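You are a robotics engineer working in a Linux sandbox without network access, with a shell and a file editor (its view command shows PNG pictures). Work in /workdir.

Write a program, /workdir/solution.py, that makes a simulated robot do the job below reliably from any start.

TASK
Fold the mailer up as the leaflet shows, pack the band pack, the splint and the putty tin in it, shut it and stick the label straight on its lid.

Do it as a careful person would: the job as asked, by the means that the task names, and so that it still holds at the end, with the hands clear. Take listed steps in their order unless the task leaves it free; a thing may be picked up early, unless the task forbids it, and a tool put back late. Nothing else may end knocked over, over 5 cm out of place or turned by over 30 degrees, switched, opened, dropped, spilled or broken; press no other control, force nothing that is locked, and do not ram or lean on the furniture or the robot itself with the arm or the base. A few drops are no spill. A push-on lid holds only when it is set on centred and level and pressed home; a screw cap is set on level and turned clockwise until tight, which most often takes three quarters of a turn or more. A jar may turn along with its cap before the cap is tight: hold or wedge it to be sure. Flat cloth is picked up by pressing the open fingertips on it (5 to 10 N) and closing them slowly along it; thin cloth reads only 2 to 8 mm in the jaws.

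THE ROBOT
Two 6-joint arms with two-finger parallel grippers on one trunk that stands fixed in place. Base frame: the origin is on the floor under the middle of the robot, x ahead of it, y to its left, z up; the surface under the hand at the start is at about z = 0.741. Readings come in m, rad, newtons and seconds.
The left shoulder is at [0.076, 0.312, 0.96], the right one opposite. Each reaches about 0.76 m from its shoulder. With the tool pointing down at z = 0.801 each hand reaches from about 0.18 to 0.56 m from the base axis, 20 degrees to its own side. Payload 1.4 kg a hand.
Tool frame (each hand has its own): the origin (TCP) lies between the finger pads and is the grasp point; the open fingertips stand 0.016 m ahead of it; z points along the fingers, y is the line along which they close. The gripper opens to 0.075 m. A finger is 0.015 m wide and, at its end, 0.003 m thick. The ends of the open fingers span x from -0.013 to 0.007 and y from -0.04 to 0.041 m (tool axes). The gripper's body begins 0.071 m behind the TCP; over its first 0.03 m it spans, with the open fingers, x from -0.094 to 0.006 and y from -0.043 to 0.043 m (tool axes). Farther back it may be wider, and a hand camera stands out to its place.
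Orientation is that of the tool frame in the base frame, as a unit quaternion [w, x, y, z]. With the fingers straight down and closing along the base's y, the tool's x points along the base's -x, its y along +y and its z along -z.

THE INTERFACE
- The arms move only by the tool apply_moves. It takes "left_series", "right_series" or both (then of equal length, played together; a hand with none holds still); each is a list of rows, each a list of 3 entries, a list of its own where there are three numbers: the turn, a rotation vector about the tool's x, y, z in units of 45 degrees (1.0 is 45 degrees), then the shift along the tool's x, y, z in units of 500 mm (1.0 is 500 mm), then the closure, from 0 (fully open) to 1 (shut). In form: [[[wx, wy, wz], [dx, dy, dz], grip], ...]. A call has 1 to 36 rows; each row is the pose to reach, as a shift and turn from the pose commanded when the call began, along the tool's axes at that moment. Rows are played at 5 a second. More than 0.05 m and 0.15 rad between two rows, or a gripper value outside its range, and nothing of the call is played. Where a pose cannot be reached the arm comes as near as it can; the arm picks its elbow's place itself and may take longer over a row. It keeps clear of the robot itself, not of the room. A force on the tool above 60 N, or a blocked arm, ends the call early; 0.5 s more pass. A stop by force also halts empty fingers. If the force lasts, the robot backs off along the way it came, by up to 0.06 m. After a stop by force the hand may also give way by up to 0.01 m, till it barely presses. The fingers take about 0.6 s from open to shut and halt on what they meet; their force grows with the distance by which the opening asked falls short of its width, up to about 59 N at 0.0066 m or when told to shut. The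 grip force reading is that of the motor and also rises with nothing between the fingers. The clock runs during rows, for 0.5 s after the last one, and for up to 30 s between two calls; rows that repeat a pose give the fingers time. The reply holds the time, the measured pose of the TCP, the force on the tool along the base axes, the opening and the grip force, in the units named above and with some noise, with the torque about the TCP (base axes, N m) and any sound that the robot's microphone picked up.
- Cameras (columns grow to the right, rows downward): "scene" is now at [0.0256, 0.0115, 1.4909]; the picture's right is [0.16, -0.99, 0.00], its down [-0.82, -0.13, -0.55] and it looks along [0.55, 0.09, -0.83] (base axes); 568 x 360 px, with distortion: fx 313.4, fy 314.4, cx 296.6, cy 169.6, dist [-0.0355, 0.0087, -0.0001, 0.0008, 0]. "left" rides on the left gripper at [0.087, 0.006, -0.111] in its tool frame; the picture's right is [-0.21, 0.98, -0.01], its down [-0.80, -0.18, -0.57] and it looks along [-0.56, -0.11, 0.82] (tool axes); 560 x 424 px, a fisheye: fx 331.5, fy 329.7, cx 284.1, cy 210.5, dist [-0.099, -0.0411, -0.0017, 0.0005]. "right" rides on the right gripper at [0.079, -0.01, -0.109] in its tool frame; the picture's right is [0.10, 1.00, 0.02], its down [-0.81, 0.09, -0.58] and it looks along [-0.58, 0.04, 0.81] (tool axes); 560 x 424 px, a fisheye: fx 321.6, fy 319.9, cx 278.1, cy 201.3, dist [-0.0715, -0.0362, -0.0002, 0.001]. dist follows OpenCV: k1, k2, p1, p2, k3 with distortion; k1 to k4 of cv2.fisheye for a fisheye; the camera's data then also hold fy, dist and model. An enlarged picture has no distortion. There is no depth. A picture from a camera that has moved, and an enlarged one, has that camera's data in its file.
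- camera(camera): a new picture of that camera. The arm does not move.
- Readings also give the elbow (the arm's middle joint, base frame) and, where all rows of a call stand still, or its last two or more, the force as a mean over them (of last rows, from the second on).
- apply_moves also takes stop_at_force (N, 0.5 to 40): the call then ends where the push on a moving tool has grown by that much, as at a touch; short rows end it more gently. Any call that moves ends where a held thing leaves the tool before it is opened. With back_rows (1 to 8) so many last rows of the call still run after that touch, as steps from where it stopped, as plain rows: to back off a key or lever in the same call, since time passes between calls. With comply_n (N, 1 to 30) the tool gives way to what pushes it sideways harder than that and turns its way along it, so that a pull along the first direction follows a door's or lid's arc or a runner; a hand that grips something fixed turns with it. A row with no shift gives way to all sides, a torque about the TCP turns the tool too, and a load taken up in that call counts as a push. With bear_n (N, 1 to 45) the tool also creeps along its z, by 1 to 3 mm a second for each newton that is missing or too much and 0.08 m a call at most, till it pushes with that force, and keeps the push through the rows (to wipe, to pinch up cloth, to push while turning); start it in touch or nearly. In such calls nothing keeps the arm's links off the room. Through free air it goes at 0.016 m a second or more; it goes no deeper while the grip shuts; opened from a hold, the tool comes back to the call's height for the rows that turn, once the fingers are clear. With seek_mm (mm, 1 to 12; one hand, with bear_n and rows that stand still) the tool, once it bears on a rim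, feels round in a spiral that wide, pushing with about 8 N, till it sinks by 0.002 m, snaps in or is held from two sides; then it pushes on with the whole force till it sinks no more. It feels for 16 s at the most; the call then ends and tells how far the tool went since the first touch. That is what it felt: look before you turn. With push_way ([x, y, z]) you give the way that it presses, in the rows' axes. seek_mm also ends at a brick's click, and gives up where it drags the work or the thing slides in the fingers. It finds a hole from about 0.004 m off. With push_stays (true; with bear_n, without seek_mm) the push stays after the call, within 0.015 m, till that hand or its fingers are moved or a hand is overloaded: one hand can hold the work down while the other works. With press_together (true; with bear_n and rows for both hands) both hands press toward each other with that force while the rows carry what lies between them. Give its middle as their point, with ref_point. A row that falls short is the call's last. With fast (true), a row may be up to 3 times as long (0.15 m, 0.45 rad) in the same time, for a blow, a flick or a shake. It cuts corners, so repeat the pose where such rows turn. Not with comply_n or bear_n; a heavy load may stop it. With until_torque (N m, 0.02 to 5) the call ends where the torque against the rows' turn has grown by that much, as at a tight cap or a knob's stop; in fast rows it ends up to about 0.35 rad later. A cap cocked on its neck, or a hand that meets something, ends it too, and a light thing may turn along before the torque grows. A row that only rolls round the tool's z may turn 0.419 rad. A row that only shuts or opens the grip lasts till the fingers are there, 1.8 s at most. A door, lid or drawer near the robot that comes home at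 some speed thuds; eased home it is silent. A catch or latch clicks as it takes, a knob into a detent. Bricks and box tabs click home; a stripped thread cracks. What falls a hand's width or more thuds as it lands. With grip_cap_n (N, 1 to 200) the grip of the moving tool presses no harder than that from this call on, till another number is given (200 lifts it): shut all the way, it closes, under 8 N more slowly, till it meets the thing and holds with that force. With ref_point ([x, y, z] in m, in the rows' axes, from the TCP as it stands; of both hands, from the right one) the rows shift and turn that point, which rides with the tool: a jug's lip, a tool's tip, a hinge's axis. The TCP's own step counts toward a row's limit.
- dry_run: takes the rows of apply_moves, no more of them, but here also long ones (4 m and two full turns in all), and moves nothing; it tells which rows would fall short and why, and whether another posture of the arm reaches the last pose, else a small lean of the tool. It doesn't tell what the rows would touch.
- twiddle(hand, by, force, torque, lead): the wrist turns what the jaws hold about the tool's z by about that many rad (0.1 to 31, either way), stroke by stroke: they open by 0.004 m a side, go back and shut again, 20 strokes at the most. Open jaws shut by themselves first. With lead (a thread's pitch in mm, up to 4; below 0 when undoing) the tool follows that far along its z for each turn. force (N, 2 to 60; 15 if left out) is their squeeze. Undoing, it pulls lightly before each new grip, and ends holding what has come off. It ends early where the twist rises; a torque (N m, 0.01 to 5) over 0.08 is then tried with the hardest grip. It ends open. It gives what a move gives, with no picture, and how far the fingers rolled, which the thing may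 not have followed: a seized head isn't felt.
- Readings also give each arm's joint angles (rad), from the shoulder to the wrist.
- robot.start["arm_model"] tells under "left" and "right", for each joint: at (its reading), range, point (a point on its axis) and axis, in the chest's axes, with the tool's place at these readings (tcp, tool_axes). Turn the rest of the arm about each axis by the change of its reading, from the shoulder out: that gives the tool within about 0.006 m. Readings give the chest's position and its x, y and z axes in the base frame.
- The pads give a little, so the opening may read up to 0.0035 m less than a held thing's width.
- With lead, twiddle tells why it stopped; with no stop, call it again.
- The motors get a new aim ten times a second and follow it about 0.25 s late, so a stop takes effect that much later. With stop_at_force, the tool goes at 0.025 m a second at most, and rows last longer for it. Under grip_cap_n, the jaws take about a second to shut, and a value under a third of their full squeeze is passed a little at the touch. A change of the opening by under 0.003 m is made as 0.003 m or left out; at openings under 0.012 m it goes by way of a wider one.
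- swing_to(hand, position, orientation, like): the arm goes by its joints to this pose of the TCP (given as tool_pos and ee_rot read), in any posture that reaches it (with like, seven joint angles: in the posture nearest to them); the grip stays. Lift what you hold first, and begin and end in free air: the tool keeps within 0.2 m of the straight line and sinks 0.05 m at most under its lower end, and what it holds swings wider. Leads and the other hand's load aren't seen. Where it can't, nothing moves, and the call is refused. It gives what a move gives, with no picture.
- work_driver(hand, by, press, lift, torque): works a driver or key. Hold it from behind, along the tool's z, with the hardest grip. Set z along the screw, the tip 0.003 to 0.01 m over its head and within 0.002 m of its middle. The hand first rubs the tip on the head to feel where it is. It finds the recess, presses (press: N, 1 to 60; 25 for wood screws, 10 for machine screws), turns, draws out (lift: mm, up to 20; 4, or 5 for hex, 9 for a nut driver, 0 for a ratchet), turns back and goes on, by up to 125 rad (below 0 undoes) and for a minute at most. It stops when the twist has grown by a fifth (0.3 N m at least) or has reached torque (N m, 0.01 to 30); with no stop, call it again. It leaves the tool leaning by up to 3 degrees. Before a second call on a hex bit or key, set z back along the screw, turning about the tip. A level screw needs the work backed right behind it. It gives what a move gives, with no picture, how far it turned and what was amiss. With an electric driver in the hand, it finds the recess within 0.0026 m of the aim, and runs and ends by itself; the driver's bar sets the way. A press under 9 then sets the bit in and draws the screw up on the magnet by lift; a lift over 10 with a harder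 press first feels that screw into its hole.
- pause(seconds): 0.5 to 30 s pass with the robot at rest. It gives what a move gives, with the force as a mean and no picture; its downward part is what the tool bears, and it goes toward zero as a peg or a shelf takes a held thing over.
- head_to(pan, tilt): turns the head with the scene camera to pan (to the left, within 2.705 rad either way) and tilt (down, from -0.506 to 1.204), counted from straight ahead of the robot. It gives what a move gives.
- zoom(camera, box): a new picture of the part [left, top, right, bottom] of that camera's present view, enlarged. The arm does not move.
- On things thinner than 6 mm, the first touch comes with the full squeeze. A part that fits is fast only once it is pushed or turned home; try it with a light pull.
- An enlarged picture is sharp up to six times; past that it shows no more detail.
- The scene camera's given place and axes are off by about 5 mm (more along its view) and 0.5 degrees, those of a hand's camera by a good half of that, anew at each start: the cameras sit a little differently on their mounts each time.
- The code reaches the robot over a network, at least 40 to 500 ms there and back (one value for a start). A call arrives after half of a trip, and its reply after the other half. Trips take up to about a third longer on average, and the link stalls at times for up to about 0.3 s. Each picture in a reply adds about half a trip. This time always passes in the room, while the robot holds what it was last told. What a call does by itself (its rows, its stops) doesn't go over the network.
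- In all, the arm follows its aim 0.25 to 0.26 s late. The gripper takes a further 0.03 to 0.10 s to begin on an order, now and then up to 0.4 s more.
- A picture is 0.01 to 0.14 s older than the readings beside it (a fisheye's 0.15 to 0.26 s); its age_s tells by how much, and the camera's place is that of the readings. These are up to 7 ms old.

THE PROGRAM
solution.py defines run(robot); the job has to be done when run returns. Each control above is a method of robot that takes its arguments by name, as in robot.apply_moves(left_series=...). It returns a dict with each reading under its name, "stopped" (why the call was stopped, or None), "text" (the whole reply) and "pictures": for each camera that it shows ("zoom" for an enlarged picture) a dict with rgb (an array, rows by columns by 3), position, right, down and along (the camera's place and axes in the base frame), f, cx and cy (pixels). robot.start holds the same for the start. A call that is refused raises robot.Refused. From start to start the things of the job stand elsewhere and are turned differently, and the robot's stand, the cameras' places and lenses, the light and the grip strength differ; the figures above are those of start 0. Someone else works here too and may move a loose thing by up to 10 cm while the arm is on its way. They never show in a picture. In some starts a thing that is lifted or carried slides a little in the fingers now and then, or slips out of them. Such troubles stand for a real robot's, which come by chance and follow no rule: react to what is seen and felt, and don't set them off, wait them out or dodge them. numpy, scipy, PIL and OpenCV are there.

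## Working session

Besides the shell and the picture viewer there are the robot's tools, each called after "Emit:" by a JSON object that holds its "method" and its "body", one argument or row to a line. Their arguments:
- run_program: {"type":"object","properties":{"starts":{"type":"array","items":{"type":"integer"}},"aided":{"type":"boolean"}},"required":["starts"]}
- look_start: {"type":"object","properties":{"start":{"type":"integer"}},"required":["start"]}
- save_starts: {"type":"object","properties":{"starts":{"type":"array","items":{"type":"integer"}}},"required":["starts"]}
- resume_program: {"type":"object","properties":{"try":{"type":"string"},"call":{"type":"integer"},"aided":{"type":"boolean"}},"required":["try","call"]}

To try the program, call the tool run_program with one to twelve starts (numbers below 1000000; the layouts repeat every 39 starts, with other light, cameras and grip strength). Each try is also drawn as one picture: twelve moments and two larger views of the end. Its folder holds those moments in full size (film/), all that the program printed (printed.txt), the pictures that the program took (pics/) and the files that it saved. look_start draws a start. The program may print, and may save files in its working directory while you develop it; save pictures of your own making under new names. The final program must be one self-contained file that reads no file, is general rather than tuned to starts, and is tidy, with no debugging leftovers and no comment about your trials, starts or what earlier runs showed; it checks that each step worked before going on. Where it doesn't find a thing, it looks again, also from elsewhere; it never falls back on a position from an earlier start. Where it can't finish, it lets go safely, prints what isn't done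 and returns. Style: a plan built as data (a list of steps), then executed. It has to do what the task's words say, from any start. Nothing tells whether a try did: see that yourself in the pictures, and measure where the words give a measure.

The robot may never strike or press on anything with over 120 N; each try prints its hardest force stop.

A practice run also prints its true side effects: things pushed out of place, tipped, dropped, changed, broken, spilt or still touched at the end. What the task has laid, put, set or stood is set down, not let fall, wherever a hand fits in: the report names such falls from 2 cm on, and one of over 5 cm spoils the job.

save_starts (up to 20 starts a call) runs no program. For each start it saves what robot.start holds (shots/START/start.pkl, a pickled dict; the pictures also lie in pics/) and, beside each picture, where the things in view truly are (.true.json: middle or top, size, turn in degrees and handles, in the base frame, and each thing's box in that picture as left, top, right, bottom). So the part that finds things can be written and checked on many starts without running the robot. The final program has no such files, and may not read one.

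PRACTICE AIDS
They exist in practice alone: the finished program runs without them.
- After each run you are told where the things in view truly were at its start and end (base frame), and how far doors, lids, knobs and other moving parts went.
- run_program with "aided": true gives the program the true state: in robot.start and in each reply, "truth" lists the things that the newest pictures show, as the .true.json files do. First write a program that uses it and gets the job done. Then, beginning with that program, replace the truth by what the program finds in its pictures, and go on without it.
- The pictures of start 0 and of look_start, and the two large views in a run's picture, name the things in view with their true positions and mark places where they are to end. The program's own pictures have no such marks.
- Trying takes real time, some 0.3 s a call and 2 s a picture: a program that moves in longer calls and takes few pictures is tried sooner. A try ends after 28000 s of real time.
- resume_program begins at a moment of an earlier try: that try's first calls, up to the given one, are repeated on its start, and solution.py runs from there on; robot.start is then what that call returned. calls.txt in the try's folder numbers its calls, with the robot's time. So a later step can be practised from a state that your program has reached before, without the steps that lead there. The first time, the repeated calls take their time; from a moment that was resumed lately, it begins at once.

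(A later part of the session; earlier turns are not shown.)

```bash
cd /workdir; cat src/motion.py
```

```text
# ---------------------------------------------------------------- keeping clear

FULL_OPENING = 75 * MM


def arm_balls(hand, q):
    """Balls that cover an arm from its upper arm to its wrist: centres and radii."""
    _, points, lines = forward(hand, q)
    shoulder, elbow, knuckle, wrist = (points[..., j, :] for j in (1, 2, 3, 4))
    crook = elbow + 0.055 * unit(np.cross(knuckle - elbow, lines[..., 2, :]))
    centres = [wrist - 0.01 * lines[..., 4, :], wrist - 0.07 * lines[..., 4, :], knuckle]
    centres += [knuckle + (crook - knuckle) * s for s in (0.25, 0.5, 0.75, 1)] + [elbow, (shoulder + 2 * elbow) / 3]
    return np.stack(centres, -2), np.array([44, 46, 54, 40, 40, 45, 50, 58, 52]) * MM


def gripper_balls(T, closure):
    half = (1 - closure) * FULL_OPENING / 2 / MM
    balls = [(-44, 0, -115, 40), (86, 0, -122, 20), (50, 0, -122, 12), (15, 0, -122, 12)]
    for s in (-1, 1):
        balls += [(x, s * max(20, half + 10), -70, 33) for x in (-15, -72)]
        balls += [(-20, s * half, -32, 28), (-3, s * half, 2, 14)]
    balls = np.array(balls) * MM
    return apply(T, balls[:, :3]), balls[:, 3]


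def whole_arm(hand, T, closure):
    """Balls for an arm and its gripper at one or more poses, in one list."""
    T = np.reshape(T, (-1, 4, 4))
    (a, ra), (b, rb) = arm_balls(hand, solve_arm(hand, T)[0]), gripper_balls(T, closure)
    return np.concatenate([a, b], 1).reshape(-1, 3), np.tile(np.concatenate([ra, rb]), len(T))


def from_gripper(x, y, z, closure):
    """Roughly how far points in the tool's frame are from the gripper, all in mm."""
    half = (1 - closure) * FULL_OPENING / 2 / MM
    out, ahead, wide = np.abs(y) - half, z - 16, np.abs(x + 44) - 51
    finger = np.maximum.reduce([-out, out - 27, 0.94 * (out - 2.5) + 0.35 * ahead, wide, ahead, -66 - z,
                                0.79 * ahead - 0.61 * (x + 7)])
    plate = np.maximum.reduce([wide, np.abs(y) - 43, np.abs(z + 76) - 14])
    motor = np.maximum(np.sqrt((x + 47) ** 2 + y ** 2) - 34, np.abs(z + 120) - 35)
    camera = np.sqrt((x - np.clip(x, -20, 86)) ** 2 + y ** 2 + (z + 122) ** 2) - np.clip(x / 4, 8, 20)
    return np.minimum.reduce([finger, plate, motor, camera]), np.sqrt(x ** 2 + out ** 2 + ahead ** 2)


def nearest(centres, radii, points, reach=0.0):
    """For each set of balls, its least distance from points (or from balls with the radii in reach)."""
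    flat, points = centres.reshape(-1, 3).astype(np.float32), points.astype(np.float32)
    squares = (flat ** 2).sum(1)[:, None] - 2 * flat @ points.T + (points ** 2).sum(1)
    least = (np.sqrt(np.maximum(squares, 0)) - np.float32(reach)).min(1)
    return (least.reshape(centres.shape[:2]) - radii).min(1)


class Room:
    """What one arm has to keep clear of: the table, points of things, the other arm and the robot's trunk."""

    def __init__(self, arm, table, points, other):
        self.arm, self.hand, self.load, self.table, self.points, self.other = arm, arm.hand, arm.load, table, points, other

    def from_other_arm(self, T, closure):
        (arm, arm_radii), (tool, tool_radii) = arm_balls(self.hand, solve_arm(self.hand, T)[0]), gripper_balls(T, closure)
        return nearest(np.concatenate([arm, tool], 1), np.concatenate([arm_radii, tool_radii]), *self.other)

    def from_robot(self, T, closure):
        """The least gap to the other arm and the trunk. The robot guards its trunk by the poses that it reads."""
        q = self.arm.read_joints(T)
        parts = np.concatenate([apply(forward(self.hand, q)[0], np.array([(-44, 0, -85), (86, 0, -122)]) * MM),
                                arm_balls(self.hand, q)[0][:, [0, 2, 3, 4]]], 1)
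        trunk = np.maximum(parts[..., 0] - (0.225, 0.182, 0.185, 0.205, 0.2, 0.195), parts[..., 2] - 0.96).min(1)
        return np.minimum(self.from_other_arm(T, closure), trunk) - self.arm.wariness

    def clearance(self, T, closure, touching=False):
        """The least gap at each pose. A touching tool is forgiven what is close to its fingertips."""
        arm, arm_radii = arm_balls(self.hand, solve_arm(self.hand, T)[0])
        half = (1 - closure) * FULL_OPENING / 2 / MM
        corners = [(x, s * y, z) for x in (7, -95) for s in (-1, 1) for y, z in ((half + 27, -50), (43, -66))]
        corners += [(104, 0, -118), (90, 0, -104)] + ([] if touching else [(0, -half, 17), (0, half, 17)])
        gaps = np.minimum(apply(T, np.array(corners) * MM)[..., 2].min(1), (arm[..., 2] - arm_radii).min(1))
        gaps -= self.table + CARD
        gaps = np.minimum(gaps, self.from_robot(T, closure))
        left = np.flatnonzero(gaps > -0.02) if len(self.points) else []
        for first in range(0, len(left), 100):
            some = left[first:first + 100]
            back = inverse(T[some]).astype(np.float32) / np.float32(MM)
            x, y, z = np.moveaxis(back[:, :3, :3] @ self.points.T.astype(np.float32) + back[:, :3, 3:], 1, 0)
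            away, from_tips = from_gripper(x, y, z, closure)
            if touching:
                away += np.maximum(0, 16 - 0.3 * from_tips)
            gaps[some] = np.minimum.reduce([gaps[some], away.min(1) * MM,
                                            nearest(arm[some, :6], arm_radii[:6], self.points)])
        if self.load and len(self.points) and not touching:
            gaps = np.minimum(gaps, nearest(T[:, None, :3, 3], self.load, self.points))
        return gaps

    def route(self, start, goal, closure, random):
        """Joint vectors of a free way between two poses."""
        ends = np.array([start, goal])
        end_joints, end_gaps = solve_arm(self.hand, ends)[0], self.clearance(ends, closure)
        weights = np.array([0.4, 0.4, 0.3, 0.2, 0.2, 0.12])

        def free(a, b, margin):
            q = np.linspace(a, b, 3 + int(np.linalg.norm((b - a) * weights) / 0.012))
            off_ends = np.linalg.norm((q[:, None] - end_joints) * weights, axis=2)
            wanted = np.minimum(margin, (end_gaps - 0.002 + 0.08 * off_ends).min(1))
            return np.all(self.clearance(forward(self.hand, q)[0], closure) >= wanted)

        if free(*end_joints, 0.015):
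            return end_joints
        for count, spread, margin in ((60, 0.05, 0.015), (200, 0.09, 0.015), (300, 0.04, 0.008), (400, 0.1, 0.004)):
            shares = np.clip(random.uniform(-0.5, 1.5, (count, 1)), 0, 1)
            T = forward(self.hand, end_joints[0] + shares * (end_joints[1] - end_joints[0]))[0]
            T[:, :3, 3] += (random.normal(0, 0.5, (count, 3)) + random.uniform(0, 2.5, (count, 1)) * EZ
                            - random.uniform(0, 1.5, (count, 1)) * T[:, :3, 2]) * spread
            T[:, :3, :3] = T[:, :3, :3] @ rot(random.normal(0, 2 * spread, (count, 3)))
            q, room = solve_arm(self.hand, T)
            nodes = np.vstack([end_joints, q[(room > 0.05) & (self.clearance(T, closure) > margin)]])
            lengths = np.linalg.norm((nodes[:, None] - nodes) * weights, axis=2) + 0.01
            lengths[0, 1] = lengths[1, 0] = 0
            tried = set()
            for _ in range(150):
                before = dijkstra(lengths, indices=1, return_predecessors=True)[1]
                if before[0] < 0:
                    break
                way = [0]
                while way[-1] != 1:
                    way.append(before[way[-1]])
                for a, b in zip(way, way[1:]):
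                    if (a, b) not in tried and not free(nodes[a], nodes[b], margin):
                        lengths[a, b] = lengths[b, a] = 0
                        for node in {a, b} - {0, 1}:
                            lengths[node] *= 1.15
                            lengths[:, node] *= 1.15
                        break
                    tried.add((a, b))
                else:
                    return nodes[way]
        raise Trouble(f"the {self.hand} hand has no free way")


def _turns():
    """Tool orientations spread over all that point down or sideways."""
    turns = []
    for tilt, count in ((0, 1), (12, 8), (24, 12), (35, 16), (45, 24), (54, 24), (66, 24), (78, 24), (90, 24)):
        for lean in np.arange(count) * 2 * math.pi / count:
            tip_over = rot(tilt * DEG * np.array([math.cos(lean), math.sin(lean), 0]))
            turns += [tip_over @ rot(EZ * heading * DEG) @ axes(-EZ, EX) for heading in range(0, 360, 15)]
    return np.array(turns)


TURNS = _turns()


@dataclass
class Stop:
    """A station of a stroke: the tool poses that would do there, in the work's frame, and what each costs."""

    poses: np.ndarray
    costs: np.ndarray
    angles: dict = field(default_factory=dict)  # the mailer's creases by then
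    force: tuple = (0, 0, 0)  # to push with
    at: tuple = TIP  # the point of the tool that pushes
    without: tuple = ()  # what may be brushed
    closure: float = 1.0
    speed: float = 0.07  # of the way to it
    grasps: np.ndarray = None  # for each pose, the tool's turn on what it holds
    swing: float = 42  # how far the tool may turn on the way to it


def closure_for(opening):
    return 1 - opening * MM / FULL_OPENING


def touch(point, normal=None, like=None, finger=None, turns=TURNS, **more):
    """A stop with the fingertips at a point (mm), lying on a surface with this normal.

    like gives each orientation a cost. Of open fingers, the one that lies toward finger is meant.
    """
    costs = like(turns) if like else np.zeros(len(turns))
    turns, costs = turns[np.isfinite(costs)], costs[np.isfinite(costs)]
    place, thickness = np.asarray(point) * MM - turns @ TIP, 2.5 * MM
    if finger is not None:
        thickness /= 2
        half = (1 - more["closure"]) * FULL_OPENING / 2 + thickness
        place -= turns[:, :, 1] * (half * np.sign(turns[:, :, 1] @ finger))[:, None]
    if normal is not None:
        place += np.outer(np.abs(normal @ turns) @ [8 * MM, thickness, 0], normal)
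    return Stop(pose(turns, place), costs, **more)


def either(stops, dislike=1.0):
    """One stop with the poses of several; the earlier ones are liked better."""
    return replace(stops[0], grasps=None, poses=np.vstack([stop.poses for stop in stops]),
                   costs=np.concatenate([stop.costs + dislike * k for k, stop in enumerate(stops)]))


def near(axis, way, degrees, both_ways=False):
    """A liking for orientations with a tool axis (0, 1, 2) along a way, or either way; none beyond so many degrees."""
    def cost(turns):
        cosine = turns[:, :, axis] @ unit(way)
        off = np.arccos(np.clip(np.abs(cosine) if both_ways else cosine, -1, 1)) / (degrees * DEG)
        return np.where(off < 1, off ** 2, np.inf)
    return cost


def both(*likings):
    return lambda turns: sum(liking(turns) for liking in likings)


def plan_stroke(frame, stops, rooms):
    """A pose for each stop, such that the arm stays in reach, keeps clear and turns little; with their cost."""
    trail, total, last, last_grasps = [], None, None, None
    for stop, room in zip(stops, rooms):
        T = frame @ stop.poses
        q, reach = solve_arm(room.hand, T)
        cost = stop.costs + 0.1 * q[:, 4] ** 4 + 6 * np.minimum(0, SIDE[room.hand] * T[:, 1, 2]) ** 2
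        if np.any(stop.force):
            pushed = pushing(room.hand, T, frame[:3, :3] @ stop.force, stop.at)
            reach = np.minimum(reach, solve_arm(room.hand, pushed)[1])
            cost += (gap(T, pushed)[0] / 0.12) ** 2
        cost += np.where(reach > 0.04, (np.maximum(0, 0.3 - reach) / 0.2) ** 2, np.inf)
        kept = np.flatnonzero(np.isfinite(cost))
        before = np.zeros(len(kept), int)
        if last is not None and len(kept):
            cosine = (T[kept, :3, :3].reshape(-1, 9) @ last.reshape(-1, 9).T - 1) / 2
            ways = np.where(cosine > math.cos(stop.swing * DEG), 8 * (1 - cosine) * (42 / stop.swing) ** 2 + total, np.inf)
            if stop.grasps is not None and last_grasps is not None:
                ways += np.abs(stop.grasps[kept, None] - last_grasps)
            cost[kept] += ways.min(1)
            before, kept = ways.argmin(1)[np.isfinite(cost[kept])], kept[np.isfinite(cost[kept])]
        gaps = room.clearance(T[kept], stop.closure, touching=True) if len(kept) else np.zeros(0)
        if np.any(stop.force) and len(kept):
            gaps = np.minimum(gaps, room.from_robot(pushed[kept], stop.closure))
        cost = cost[kept] + (np.maximum(0, 0.014 - gaps) / 0.006) ** 2
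        best = [k for k in np.argsort(cost)[:500] if gaps[k] > 0]
        if not best:
            lack = "no room" if len(kept) else "no reach"
            raise Trouble(f"the {room.hand} hand has {lack} at stop {len(trail)} of its stroke")
        total, chosen = cost[best], kept[best]
        last, last_grasps = T[chosen, :3, :3], None if stop.grasps is None else stop.grasps[chosen]
        trail.append((T[chosen], before[best]))
    poses, k = [], 0
    for T, before in reversed(trail):
        poses.append(T[k])
        k = before[k]
    return np.array(poses[::-1]), float(total[0])


# ---------------------------------------------------------------- moving

class Arm:
    """One arm: what it was told, what it reads, and how its true pose differs from the read one."""

    # wrist zeros, turn and shift of the base, sag of four joints, play of two, turn and shift of the camera
    USUAL = np.array([0] * 9 + [0.0005, 0.0002, 0.0005, 0.0003, 0.0025, 0.0015] + [0] * 6, float)
    SPREAD = np.array([0.04] * 3 + [0.011] * 3 + [0.009] * 3 + [0.0003, 0.0003, 0.002, 0.001, 0.0015, 0.001]
                      + [0.005] * 3 + [0.003] * 3)

    def __init__(self, hand, start):
        self.hand = hand
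        self.errors = self.USUAL
        self.load = 0.0  # radius of what it carries
        self.wariness = 0.0  # a wider berth for the robot itself, after it has balked
        self.update(start)
        self.closure = float(np.clip(1 - self.opening / FULL_OPENING, 0, 1))
        self.told = self.sent = self.read
        self.trend = np.zeros(6)
        self.mount = inverse(self.read) @ View(start["pictures"][hand]).given

    def update(self, reply):
        self.read = read_pose(reply, self.hand)
        self.opening = reply[self.hand + "_opening"]
        self.force = np.array(reply[self.hand + "_contact_force"])

    def send(self, read):
        """The pose to send for a wanted reading: each joint is led by as much as its friction holds it back."""
        before, q = solve_arm(self.hand, np.array([self.told, read]))[0]
        self.trend = np.clip(self.trend + (q - before) / 0.004, -1, 1)
        led = forward(self.hand, q + JOINT_LAG * self.trend)[0]
        self.told, self.sent = read, blend(self.sent, led, 1 / max(1, *np.divide(gap(self.sent, led), (0.049, 0.147))))
        return self.sent

    @staticmethod
    def _bend(torques, errors):
        bend = np.zeros_like(torques)
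        bend[..., 3:] += errors[:3]
        bend[..., 1:5] += errors[9:13] * torques[..., 1:5]
        bend[..., 3:5] += errors[13:15] * np.tanh(torques[..., 3:5] / 0.1)
        return bend

    def _base(self, errors):
        return pose(None, errors[6:9]) @ about(ARM_BASE[self.hand], errors[3:6])

    def true_at(self, q, torques, errors):
        return self._base(errors) @ forward(self.hand, q + self._bend(torques, errors))[0]

    def to_true(self, read):
        q = solve_arm(self.hand, read)[0]
        return self.true_at(q, gravity_torques(self.hand, q), self.errors)

    def read_joints(self, true):
        q = solve_arm(self.hand, inverse(self._base(self.errors)) @ true)[0]
        return np.clip(q - self._bend(gravity_torques(self.hand, q), self.errors), JOINT_LOW + 0.02, JOINT_HIGH - 0.02)

    def to_read(self, true):
        return forward(self.hand, self.read_joints(true))[0]

    def camera_mount(self, errors=None):
        errors = self.errors if errors is None else errors
        return self.mount @ pose(rot(errors[15:18]), errors[18:21])

    @property
    def at(self):
        return self.to_true(self.read)

    @property
    def aim(self):
        return self.to_true(self.told)


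class Rig:
    """The robot, moved by true poses of its tools."""

    def __init__(self, robot):
        self.robot = robot
        self.arms = {hand: Arm(hand, robot.start) for hand in HANDS}
        self.reply = robot.start
        self.heard = ""

    def note(self, reply):
        self.reply = reply
        self.heard += reply["text"]
        for arm in self.arms.values():
            arm.update(reply)
        return reply

    def wait(self, seconds=0.5):
        self.note(self.robot.pause(seconds=seconds))

    def come_to_rest(self, hand):
        """After a stop, makes the commanded pose known again: it becomes the one that is read."""
        arm, read = self.arms[hand], self.arms[hand].read
        with contextlib.suppress(self.robot.Refused):
            self.note(self.robot.swing_to(hand=hand, position=read[:3, 3].tolist(), orientation=quaternion(read),
                                          like=reading_from_joints(hand, solve_arm(hand, read)[0])))
        arm.told = arm.sent = read

    def move(self, paths, speed=0.1, **options):
        """Plays paths of equal length together: {hand: [pose or (pose, closure), ...]}."""
        return self.play(self.rows_along({hand: [(self.arms[hand].to_read(goal[0]), goal[1]) if isinstance(goal, tuple)
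                                                 else (self.arms[hand].to_read(goal), None) for goal in path]
                                          for hand, path in paths.items()}, speed), **options)

    def rows_along(self, paths, speed):
        rows = {hand: [] for hand in paths}
        last = {hand: (self.arms[hand].told, self.arms[hand].closure) for hand in paths}
        for goals, pace in zip(zip(*paths.values()), np.broadcast_to(speed, len(next(iter(paths.values()))))):
            goals = {hand: (T, last[hand][1] if closure is None else closure) for hand, (T, closure) in zip(paths, goals)}
            gaps = np.array([gap(last[hand][0], goals[hand][0]) for hand in paths])
            count = max(1, math.ceil(5 * np.max(gaps / [pace, 0.5]) - 0.05))
            shares = np.arange(1, count + 1) / count
            for hand in paths:
                (A, a), (B, b) = last[hand], goals[hand]
                rows[hand] += zip(blend(A, B, shares), a + (b - a) * shares)
            last = goals
        return rows

    def follow(self, hand, joints, closure):
        """Goes through joint vectors as briskly as rows allow."""
        q = np.vstack([np.linspace(a, b, 200) for a, b in zip(joints, joints[1:])])
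        T = forward(hand, q)[0]
        shifts, turns = gap(T[:-1], T[1:])
        rows = np.cumsum(np.maximum(shifts / 0.033, turns / 0.105))
        count = max(1, math.ceil(rows[-1]))
        chosen = np.searchsorted(rows, rows[-1] * np.arange(1, count + 1) / count - 1e-9) + 1
        return self.play({hand: [(read, closure) for read in self.arms[hand].to_read(T[chosen])]})

    def play(self, rows, slips=4, **options):
        """Plays rows of read poses and closures; tells whether all were played to the full.

        Card that only brushes both fingers stops the robot like a lost thing: so many such slips are passed over.
        """
        total = len(next(iter(rows.values())))
        size = math.ceil(total / math.ceil(total / 36))
        for first in range(0, total, size):
            series, before = {}, {hand: dict(vars(self.arms[hand])) for hand in rows}
            for hand, steps in rows.items():
                arm, steps = self.arms[hand], steps[first:first + size]
                moves = inverse(arm.sent) @ np.array([arm.send(T) for T, _ in steps])
                series[hand + "_series"] = [[(rotvec(T[:3, :3]) / (45 * DEG)).tolist(), (T[:3, 3] / 0.5).tolist(),
                                             float(np.clip(closure, 0, 1))] for T, (_, closure) in zip(moves, steps)]
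                arm.closure = steps[-1][1]
            try:
                reply = self.note(self.robot.apply_moves(**series, **options))
            except self.robot.Refused as refusal:
                for hand in rows:
                    vars(self.arms[hand]).update(before[hand])
                raise Trouble(f"a move was refused: {refusal}") from refusal
            if not reply["stopped"] and "out of reach" not in reply["text"]:
                continue
            for arm in self.arms.values():
                arm.wariness += 0.008 * bool(re.search("would meet|near the", reply["text"]) and arm.wariness < 0.02)
            wanted = {hand: [(arm.told, arm.closure)] for hand, arm in self.arms.items()}
            slipped = re.search(r"row (\d+).*left the tool", reply["text"])
            for hand in HANDS if slipped else rows:
                if reply["stopped"] or f"{hand} hand out of reach" in reply["text"]:
                    self.come_to_rest(hand)
            if not (slipped and slips):
                return False
            rest = {hand: steps[min(first + int(slipped[1]), total) - 1:] for hand, steps in rows.items()}
            wanted.update({hand: steps[:1] for hand, steps in rest.items()})
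            return self.play(self.rows_along(wanted, 0.16), slips - 1) and self.play(rest, slips - 1, **options)
        return True

    def grip(self, hand, closure, **options):
        return self.play({hand: [(self.arms[hand].told, closure)] * 2}, **options)
```

```bash
cd /workdir; for f in $(grep -l "shut the lid" runs/*/log.txt); do echo "== $f"; grep -B2 -A4 "STEP.*shut the lid" $f | cut -c1-230 | head -14; done | tail -120; cat r.sh; cat b.sh
```

```text
== runs/111_start25/log.txt
== runs/114_start0/log.txt
== runs/114_start1/log.txt
== runs/114_start12/log.txt
STEP [1348s #556] fold the right wing (0) cpu 109
  SEEN [1393s] [427 45 741] -91 err[-3 -2] -0.6 c[95] 1s | F=88 B=89 tuck=98 Lw=103 Rw=102
STEP [1393s #572] shut the lid (0) cpu 111
   MOVED band pack [1408s] [-17 -4 0] 0 
   MOVED splint [1408s] [-16 -3 1] 0 
   MOVED putty tin [1408s] [-15 -4 1] 1 
  DRAG 2 to [410 40 741] -90, got to [410 40 741] -90
--
PRINT Could not stick the label on: the left hand has no room at stop 0 of its stroke @drag>plan>plan_stroke.
  SEEN [1678s] [431 1 741] -42 err[-2 -3] -0.0 c[94] 1s | F=110 B=89 lid=55 tuck=81 Lw=99 Rw=101
STEP [1678s #682] shut the lid (1) cpu 136
why: reach 5 of 12
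  why z [0 -3 -8] x [-9 -0 -0] table/trunk 77 other 179 {'lid': -13, 'tuck': -12}
PRINT Could not shut the lid: the left hand has no room at stop 0 of its stroke @drag>plan>plan_stroke.
== runs/114_start13/log.txt
== runs/114_start18/log.txt
== runs/114_start20/log.txt
== runs/114_start23/log.txt
== runs/114_start3/log.txt
== runs/114_start30/log.txt
== runs/114_start36/log.txt
== runs/114_start5/log.txt
== runs/114_start9/log.txt
   MOVED putty tin [1511s] [4 -2 0] -1 fold_wing>clamp>travel>follow
  SEEN [1554s] [421 35 744] -91 err[4 -4] 0.0 c[94] 1s | F=89 B=87 lid=5 tuck=132 Lw=101 Rw=101
STEP [1554s #576] shut the lid (0) cpu 96
   MOVED mailer [1561s] [-2 -58 0] -6 shut_lid>begin>travel>follow
   MOVED band pack [1561s] [2 -57 0] -7 shut_lid>begin>travel>follow
   MOVED splint [1561s] [-9 -58 0] -7 shut_lid>begin>travel>follow
   MOVED putty tin [1561s] [-4 -57 0] -7 shut_lid>begin>travel>follow
== runs/120_start39/log.txt
== runs/120_start40/log.txt
STEP [1583s #663] fold the right wing (0) cpu 118
  SEEN [1629s] [428 5 737] -87 err[4 -3] -0.2 c[96] 1s | F=88 B=91 tuck=101 Lw=92 Rw=91
STEP [1629s #679] shut the lid (0) cpu 120
   MOVED mailer [1646s] [-6 1 0] 2 
   [1646s] 11/11 lag[2 -1 5]: l tip[-27 -58 52] z[-0 2 -9] F[-2 -2 8] o61  lid=91
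  SEEN [1657s] [422 5 737] -86 err[4 -4] -0.5 c[96] 1s | F=89 B=91 lid=92 tuck=84 Lw=92 Rw=92
  SEEN [1657s] [421 5 737] -86 err[3 -4] -0.5 c[95] 0s | lid=90 tuck=92
== runs/120_start41/log.txt
== runs/120_start42/log.txt
STEP [1596s #705] fold the right wing (0) cpu 130
  SEEN [1641s] [436 19 748] -89 err[1 -8] -0.0 c[95] 1s | F=88 B=92 lid=-3 tuck=101 Lw=92 Rw=91
STEP [1641s #722] shut the lid (0) cpu 132
   MOVED mailer [1658s] [-11 0 0] 2 
   MOVED band pack [1658s] [-9 0 0] 1 
   MOVED splint [1658s] [-11 1 0] 1 
   MOVED putty tin [1658s] [-10 1 0] 2 
--
  SEEN [1670s] [428 19 748] -88 err[2 -8] -0.7 c[95] 1s | F=89 B=90 lid=92 tuck=84 Lw=92 Rw=92
  SEEN [1670s] [428 19 748] -88 err[2 -8] -0.7 c[94] 1s | F=89 B=90 lid=92 tuck=84 Lw=92 Rw=92
STEP [1670s #730] shut the lid (1) cpu 138
   MOVED band pack [1684s] [4 -2 0] 3 
   MOVED splint [1684s] [-1 1 0] 3 
   MOVED putty tin [1684s] [2 0 0] 3 
== runs/120_start46/log.txt
== runs/120_start51/log.txt
== runs/120_start52/log.txt
  SEEN [1828s] [410 34 743] -89 err[-2 8] 0.6 c[96] 0s | F=88 B=90 lid=11 tuck=135(!60) Lw=95 Rw=50
  SEEN [1871s] [411 34 743] -89 err[-2 8] 0.0 c[96] 0s | F=88 B=90 lid=11 tuck=135(!60) Lw=96 Rw=93
STEP [1871s #847] shut the lid (0) cpu 140
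   MOVED mailer [1885s] [11 0 0] -1 
   MOVED band pack [1885s] [12 1 0] 1 
   MOVED splint [1885s] [10 -1 0] -1 
   MOVED putty tin [1885s] [12 1 0] -1 
== runs/120_start57/log.txt
== runs/120_start59/log.txt
== runs/120_start62/log.txt
STEP [1739s #785] fold the right wing (0) cpu 138
  SEEN [1784s] [410 43 749] -90 err[8 -3] -0.5 c[96] 0s | F=89 B=89 tuck=104 Lw=92 Rw=95
STEP [1784s #801] shut the lid (0) cpu 139
   MOVED mailer [1799s] [-4 1 0] 0 
   MOVED band pack [1799s] [-4 1 0] 0 
   [1799s] 11/11 lag[-2 -19 -12]: l tip[-23 -39 71] z[0 3 -8] F[-2 1 14] o60  lid=74
   MOVED mailer [1804s] [-7 2 0] 1 
== runs/120_start66/log.txt
== runs/120_start77/log.txt
STEP [1518s #706] fold the right wing (0) cpu 126
  SEEN [1561s] [410 40 752] -90 err[-2 4] -0.4 c[96] 1s | F=89 B=89 tuck=135 Lw=93 Rw=93
STEP [1561s #723] shut the lid (0) cpu 128
   MOVED mailer [1577s] [-90 -7 0] 7 
   MOVED band pack [1577s] [-80 -9 0] 6 
   MOVED splint [1577s] [-93 -2 0] 7 
   MOVED putty tin [1577s] [-83 -4 0] 7 
--
  SEEN [1586s] [312 38 752] -81 err[1 4] 0.1 c[97] 1s | F=89 B=92 lid=93 tuck=92(!41) Lw=92 Rw=92
  SEEN [1586s] [309 38 752] -81 err[-2 4] -0.0 c[95] 1s | F=115 B=90 lid=53 tuck=92(!41) Lw=92 Rw=85(!92)
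STEP [1586s #731] shut the lid (1) cpu 134
why: reach 18 of 36
  why z [0 1 -9] x [-9 0 -0] table/trunk 16 other 16 {'lid': 3, 'tuck': -5}
PRINT Could not shut the lid: the left hand has no room at stop 0 of its stroke @drag>plan>plan_stroke.
# sh r.sh RUN CALL EXP : builds a resuming solution.py
cd /workdir; sh b.sh $3; python3 tools/res.py $1 $2 >> solution.py; python3 -m py_compile solution.py
cd /workdir; cat src/core.py src/blank.py src/sight.py src/survey.py src/motion.py src/look.py src/work.py src/fold.py src/pack.py src/slide.py src/shut.py src/label.py src/plan.py > clean.py
if [ "$1" = clean ]; then cp clean.py solution.py; else cat clean.py exp/dev.py ${1:+exp/$1.py} > solution.py; fi; python3 -m py_compile solution.py
```

```bash
cd /workdir; cat runs/138_start42/log.txt | cut -c1-200; ls runs/138_start42 runs/138_start42/pics; cat src/label.py; ls exp
```

```text
 [1659] 5: tip[-25 -14 129] F[-0 1 2] | lid 40.3 tuck 132.7 front 89.4 left wing 91.2 right wing 91.0
 [1662] 6: tip[-27 -26 109] F[-0 0 3] | lid 54.4 tuck 129.4 front 89.4 left wing 91.2 right wing 91.0
   MOVED mailer [1664s] [7 -1 0] -1 
   MOVED band pack [1664s] [6 -1 0] 0 
   MOVED splint [1664s] [7 -1 0] 0 
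   MOVED putty tin [1664s] [6 -1 0] -1 
 [1665] 7: tip[-25 -30 88] F[-1 -1 3] | lid 68.9 tuck 123.9 front 89.4 left wing 91.2 right wing 91.0
 [1667] 8: tip[-24 -38 84] F[-0 3 6] | lid 62.9 tuck 102.5 front 88.0 left wing 91.2 right wing 91.0
   MOVED mailer [1668s] [-4 -1 -1] 0 
   MOVED splint [1668s] [-4 0 -1] 0 
 [1670] 9: tip[-23 -40 79] F[-1 1 8] | lid 67.5 tuck 101.6 front 87.4 left wing 91.2 right wing 91.0
 [1672] 10: tip[-24 -39 75] F[-1 -0 15] | lid 71.8 tuck 100.5 front 87.1 left wing 91.2 right wing 91.0
 [1678] off: tip[-23 -38 76] F[-1 1 5] | lid 71.4 tuck 100.7 front 87.3 left wing 91.2 right wing 91.0
 [1680] 5: tip[-23 -41 76] F[-0 1 2] | lid 71.9 tuck 101.9 front 89.0 left wing 91.2 right wing 91.0
   MOVED mailer [1681s] [-4 1 0] 0 run>go
   MOVED band pack [1681s] [-4 0 0] 1 run>go
   MOVED splint [1681s] [-4 1 0] 0 run>go
   MOVED putty tin [1681s] [-4 1 0] 0 run>go
 [1682] 12: tip[-24 -45 77] F[-0 1 0] | lid 71.6 tuck 102.1 front 89.1 left wing 91.2 right wing 91.0
   MOVED mailer [1684s] [-8 2 0] 1 run>go
   MOVED band pack [1684s] [-6 2 0] 1 run>go
   MOVED splint [1684s] [-9 2 0] 1 run>go
   MOVED putty tin [1684s] [-7 2 0] 1 run>go
 [1685] 25: tip[-26 -51 86] F[-0 0 0] | lid 65.2 tuck 103.5 front 89.1 left wing 91.2 right wing 91.0
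   MOVED mailer [1686s] [-7 1 0] 2 run>go
   MOVED band pack [1686s] [-6 1 0] 1 run>go
   MOVED splint [1686s] [-7 2 0] 1 run>go
   MOVED putty tin [1686s] [-6 1 0] 1 run>go
 [1687] 50: tip[-28 -55 107] F[-1 1 -0] | lid 50.1 tuck 99.8 front 89.2 left wing 91.2 right wing 91.0
 [1690] 90: tip[-29 -57 147] F[-0 -0 0] | lid 43.6 tuck 97.1 front 89.2 left wing 91.1 right wing 91.0
 [1695] parked: tip[-433 -159 235] F[0 -0 0] | lid 43.6? tuck 97.1? front 89.2? left wing 91.1 right wing 91.0
   MOVED mailer [1702s] [32 -1 0] -1 
   MOVED band pack [1702s] [33 -4 0] -1 
   MOVED splint [1702s] [34 -2 0] -1 
   MOVED putty tin [1702s] [33 -3 0] -2 
 [1707] pressed: tip[-10 -49 72] F[0 -0 10] | lid 86.3 tuck 53.7 front 91.2 left wing 91.1 right wing 90.9
 [1709] 3: tip[-7 -48 74] F[-1 -1 4] | lid 86.1 tuck 56.8 front 91.2 left wing 91.1 right wing 90.9
 [1711] 4: tip[-7 -47 82] F[-1 -0 -0] | lid 82.6 tuck 76.8 front 91.1 left wing 91.1 right wing 90.9
 [1714] 5: tip[-6 -46 96] F[0 1 -0] | lid 75.3 tuck 78.1 front 91.0 left wing 91.1 right wing 90.9
 [1716] 6: tip[-7 -47 160] F[0 0 -0] | lid 53.5 tuck 78.4 front 90.9 left wing 91.1 right wing 90.9
 [1728] later: tip[-7 -47 160] F[-1 -1 0] | lid 53.5 tuck 78.4 front 90.9 left wing 91.1 right wing 90.9
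   MOVED mailer [1732s] [22 4 0] -2 
   MOVED band pack [1732s] [20 1 0] -2 
   MOVED splint [1732s] [25 4 0] -3 
   MOVED putty tin [1732s] [22 2 0] -3 
 [1764] pressed: tip[-32 -70 39] F[1 -0 1] | lid 74.3 tuck 88.9 front 90.7 left wing 91.1 right wing 90.9
   MOVED mailer [1765s] [7 -5 0] 0 
   MOVED band pack [1765s] [7 -4 0] 0 
   MOVED splint [1765s] [6 -4 0] 1 
   MOVED putty tin [1765s] [6 -4 0] 1 
 [1766] 3: tip[-9 -47 69] F[-1 -0 -2] | lid 54.3 tuck 90.1 front 90.7 left wing 91.1 right wing 90.9
 [1768] 4: tip[-8 -46 78] F[0 1 -0] | lid 53.5 tuck 90.1 front 90.7 left wing 91.1 right wing 90.9
 [1771] 5: tip[-8 -46 93] F[-0 1 -1] | lid 53.5 tuck 90.1 front 90.7 left wing 91.1 right wing 90.9
 [1774] 6: tip[-9 -46 158] F[-0 -0 -1] | lid 53.5 tuck 90.1 front 90.7 left wing 91.1 right wing 90.9
 [1785] later: tip[-9 -46 158] F[1 -0 -0] | lid 53.5 tuck 90.1 front 90.7 left wing 91.1 right wing 90.9
runs/138_start42:
calls.txt
film
film.png
log.txt
pics
printed.txt
solution.py

runs/138_start42/pics:
788_zoom.json
788_zoom.png
790_left.json
790_left.png
791_right.json
791_right.png
796_scene.json
796_scene.png
814_zoom.json
814_zoom.png
827_zoom.json
827_zoom.png
858_zoom.json
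858_zoom.png


# ---------------------------------------------------------------- the label
# Its frame: origin in its middle, x along its long side, y from the edge that overhangs the feeder to the far one.

LABEL_SEAT = pose(None, LID_TOP + 8 * MM * EX)


def corner_grasp(frame, point, slope, roll=0, opening=0, back=0, **more):
    """A stop with the fingers on both faces of the label's near right corner, which is at a point (mm) of a frame.

    Where the wrist needs it, the tool is a little steeper and less rolled.
    """
    skews = np.arange(-52, 69, 8)
    flat = np.array([axes(z, s * np.cross(EZ, z)) for s in (1, -1) for z in rot(np.outer(skews, EZ) * DEG) @ EY])
    easings = np.array([(steeper, less * roll) for steeper in (0, 7, 14) for less in (0, 0.5, 1)])
    turns = np.vstack([rot(-EX * (slope + steeper) * DEG) @ rot(EY * (roll - less) * DEG) @ flat for steeper, less in easings])
    poses = frame @ pose(turns, np.array(point) * MM - turns @ TIP) @ pose(None, -back * MM * EZ)
    costs = np.add.outer(np.sum((easings / 12) ** 2, 1), np.tile((skews / 30) ** 2, 2)).ravel()
    return Stop(poses, costs, SHUT, closure=closure_for(opening), without=("feeder", "lid"),
                grasps=1e3 * np.resize(np.arange(len(flat)), len(turns)), **more)


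def label_peeling(frame):
    """Stops that take the label's overhanging corner and peel it off the feeder, its outer edge first."""
    return ([corner_grasp(frame, (42, -34, 0), 6, 0, *jaws) for jaws in ((30, 45), (30, 0), (0, 0))]
            + [corner_grasp(frame, (42, -33, high), 20, roll, force=pull * EZ, speed=0.02)
               for high, roll, pull in ((6, 0, 2.5), (8, -6, 4), (10, -12, 4))]
            + [corner_grasp(frame, (42, -30, high), 20, roll) for high, roll in ((60, -8), (100, 0))])


def label_laying():
    """Stops that lay the hanging label on the lid, its far edge first, and draw the fingers out from under it."""
    return [corner_grasp(LABEL_SEAT, *station, speed=0.03, swing=90) for station in (
        ((42, -11, 85), 32, 16), ((42, -11, 57), 32, 16), ((42, -23, 42), 32, 10), ((42, -29, 27), 32, 5),
        ((42, -32, 11), 32, 0), ((42, -28, 17), 32, 0, 14), ((62, -48, 29), 32, 0, 14))]


def label_pressing():
    """Stops that press the label on, spot by spot, with the shut fingertips."""
    spots = [(x, y) for row, y in enumerate((29, 0, -25)) for x in (-31, 0, 33)[::1 if row % 2 else -1]]
    return [touch(LABEL_SEAT[:3, 3] / MM + (x, y, high), EZ, near(2, (-0.3, 0.2, -1), 35), force=-press * EZ,
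                  angles=SHUT, without=("lid",)) for x, y in spots for high, press in ((16, 0), (1, 0), (0, 7), (0, 7), (16, 0))]


def plan_labelling(bench):
    peeling = label_peeling(inverse(bench.mailer) @ bench.label)
    stroke = bench.plan("right", peeling + label_laying())
    return stroke[:len(peeling)], stroke[len(peeling):], bench.plan("right", label_pressing())


def stick_label(bench, attempt):
    """The left hand keeps the lid down, which the glue would else draw open."""
    find_label(bench)
    peeling, laying, pressing = plan_labelling(bench)
    bench.play(bench.begin(peeling)[:1])
    bench.home_in("right", peeling.poses[1])
    bench.rig.grip("right", 1)
    bench.play(peeling[3:])
    bench.hold([(-74, y) for y in (-20, 0)], laying, pressing, press=6, height=66)
    bench.play(laying[:1])
    bench.home_in("right", laying.poses[0])
    bench.play(laying[1:-2])
    bench.rig.wait(2)
    bench.play(laying[-2:-1])
    bench.play(laying[-1:])
    bench.play(bench.begin(pressing))
    bench.step_back()
    bench.eyes.close_up(apply(bench.mailer, LID_TOP), 0.16, 0.1)
    bench.achieved.add("label")
body.py
dev.py
go.py
k1.py
k2.py
k3.py
l1.py
lab.py
p1.py
p2.py
p3.py
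p4.py
p5.py
p6.py
p7.py
stored.py
u1.py
u2.py
x.py
z1.py
z2.py
```

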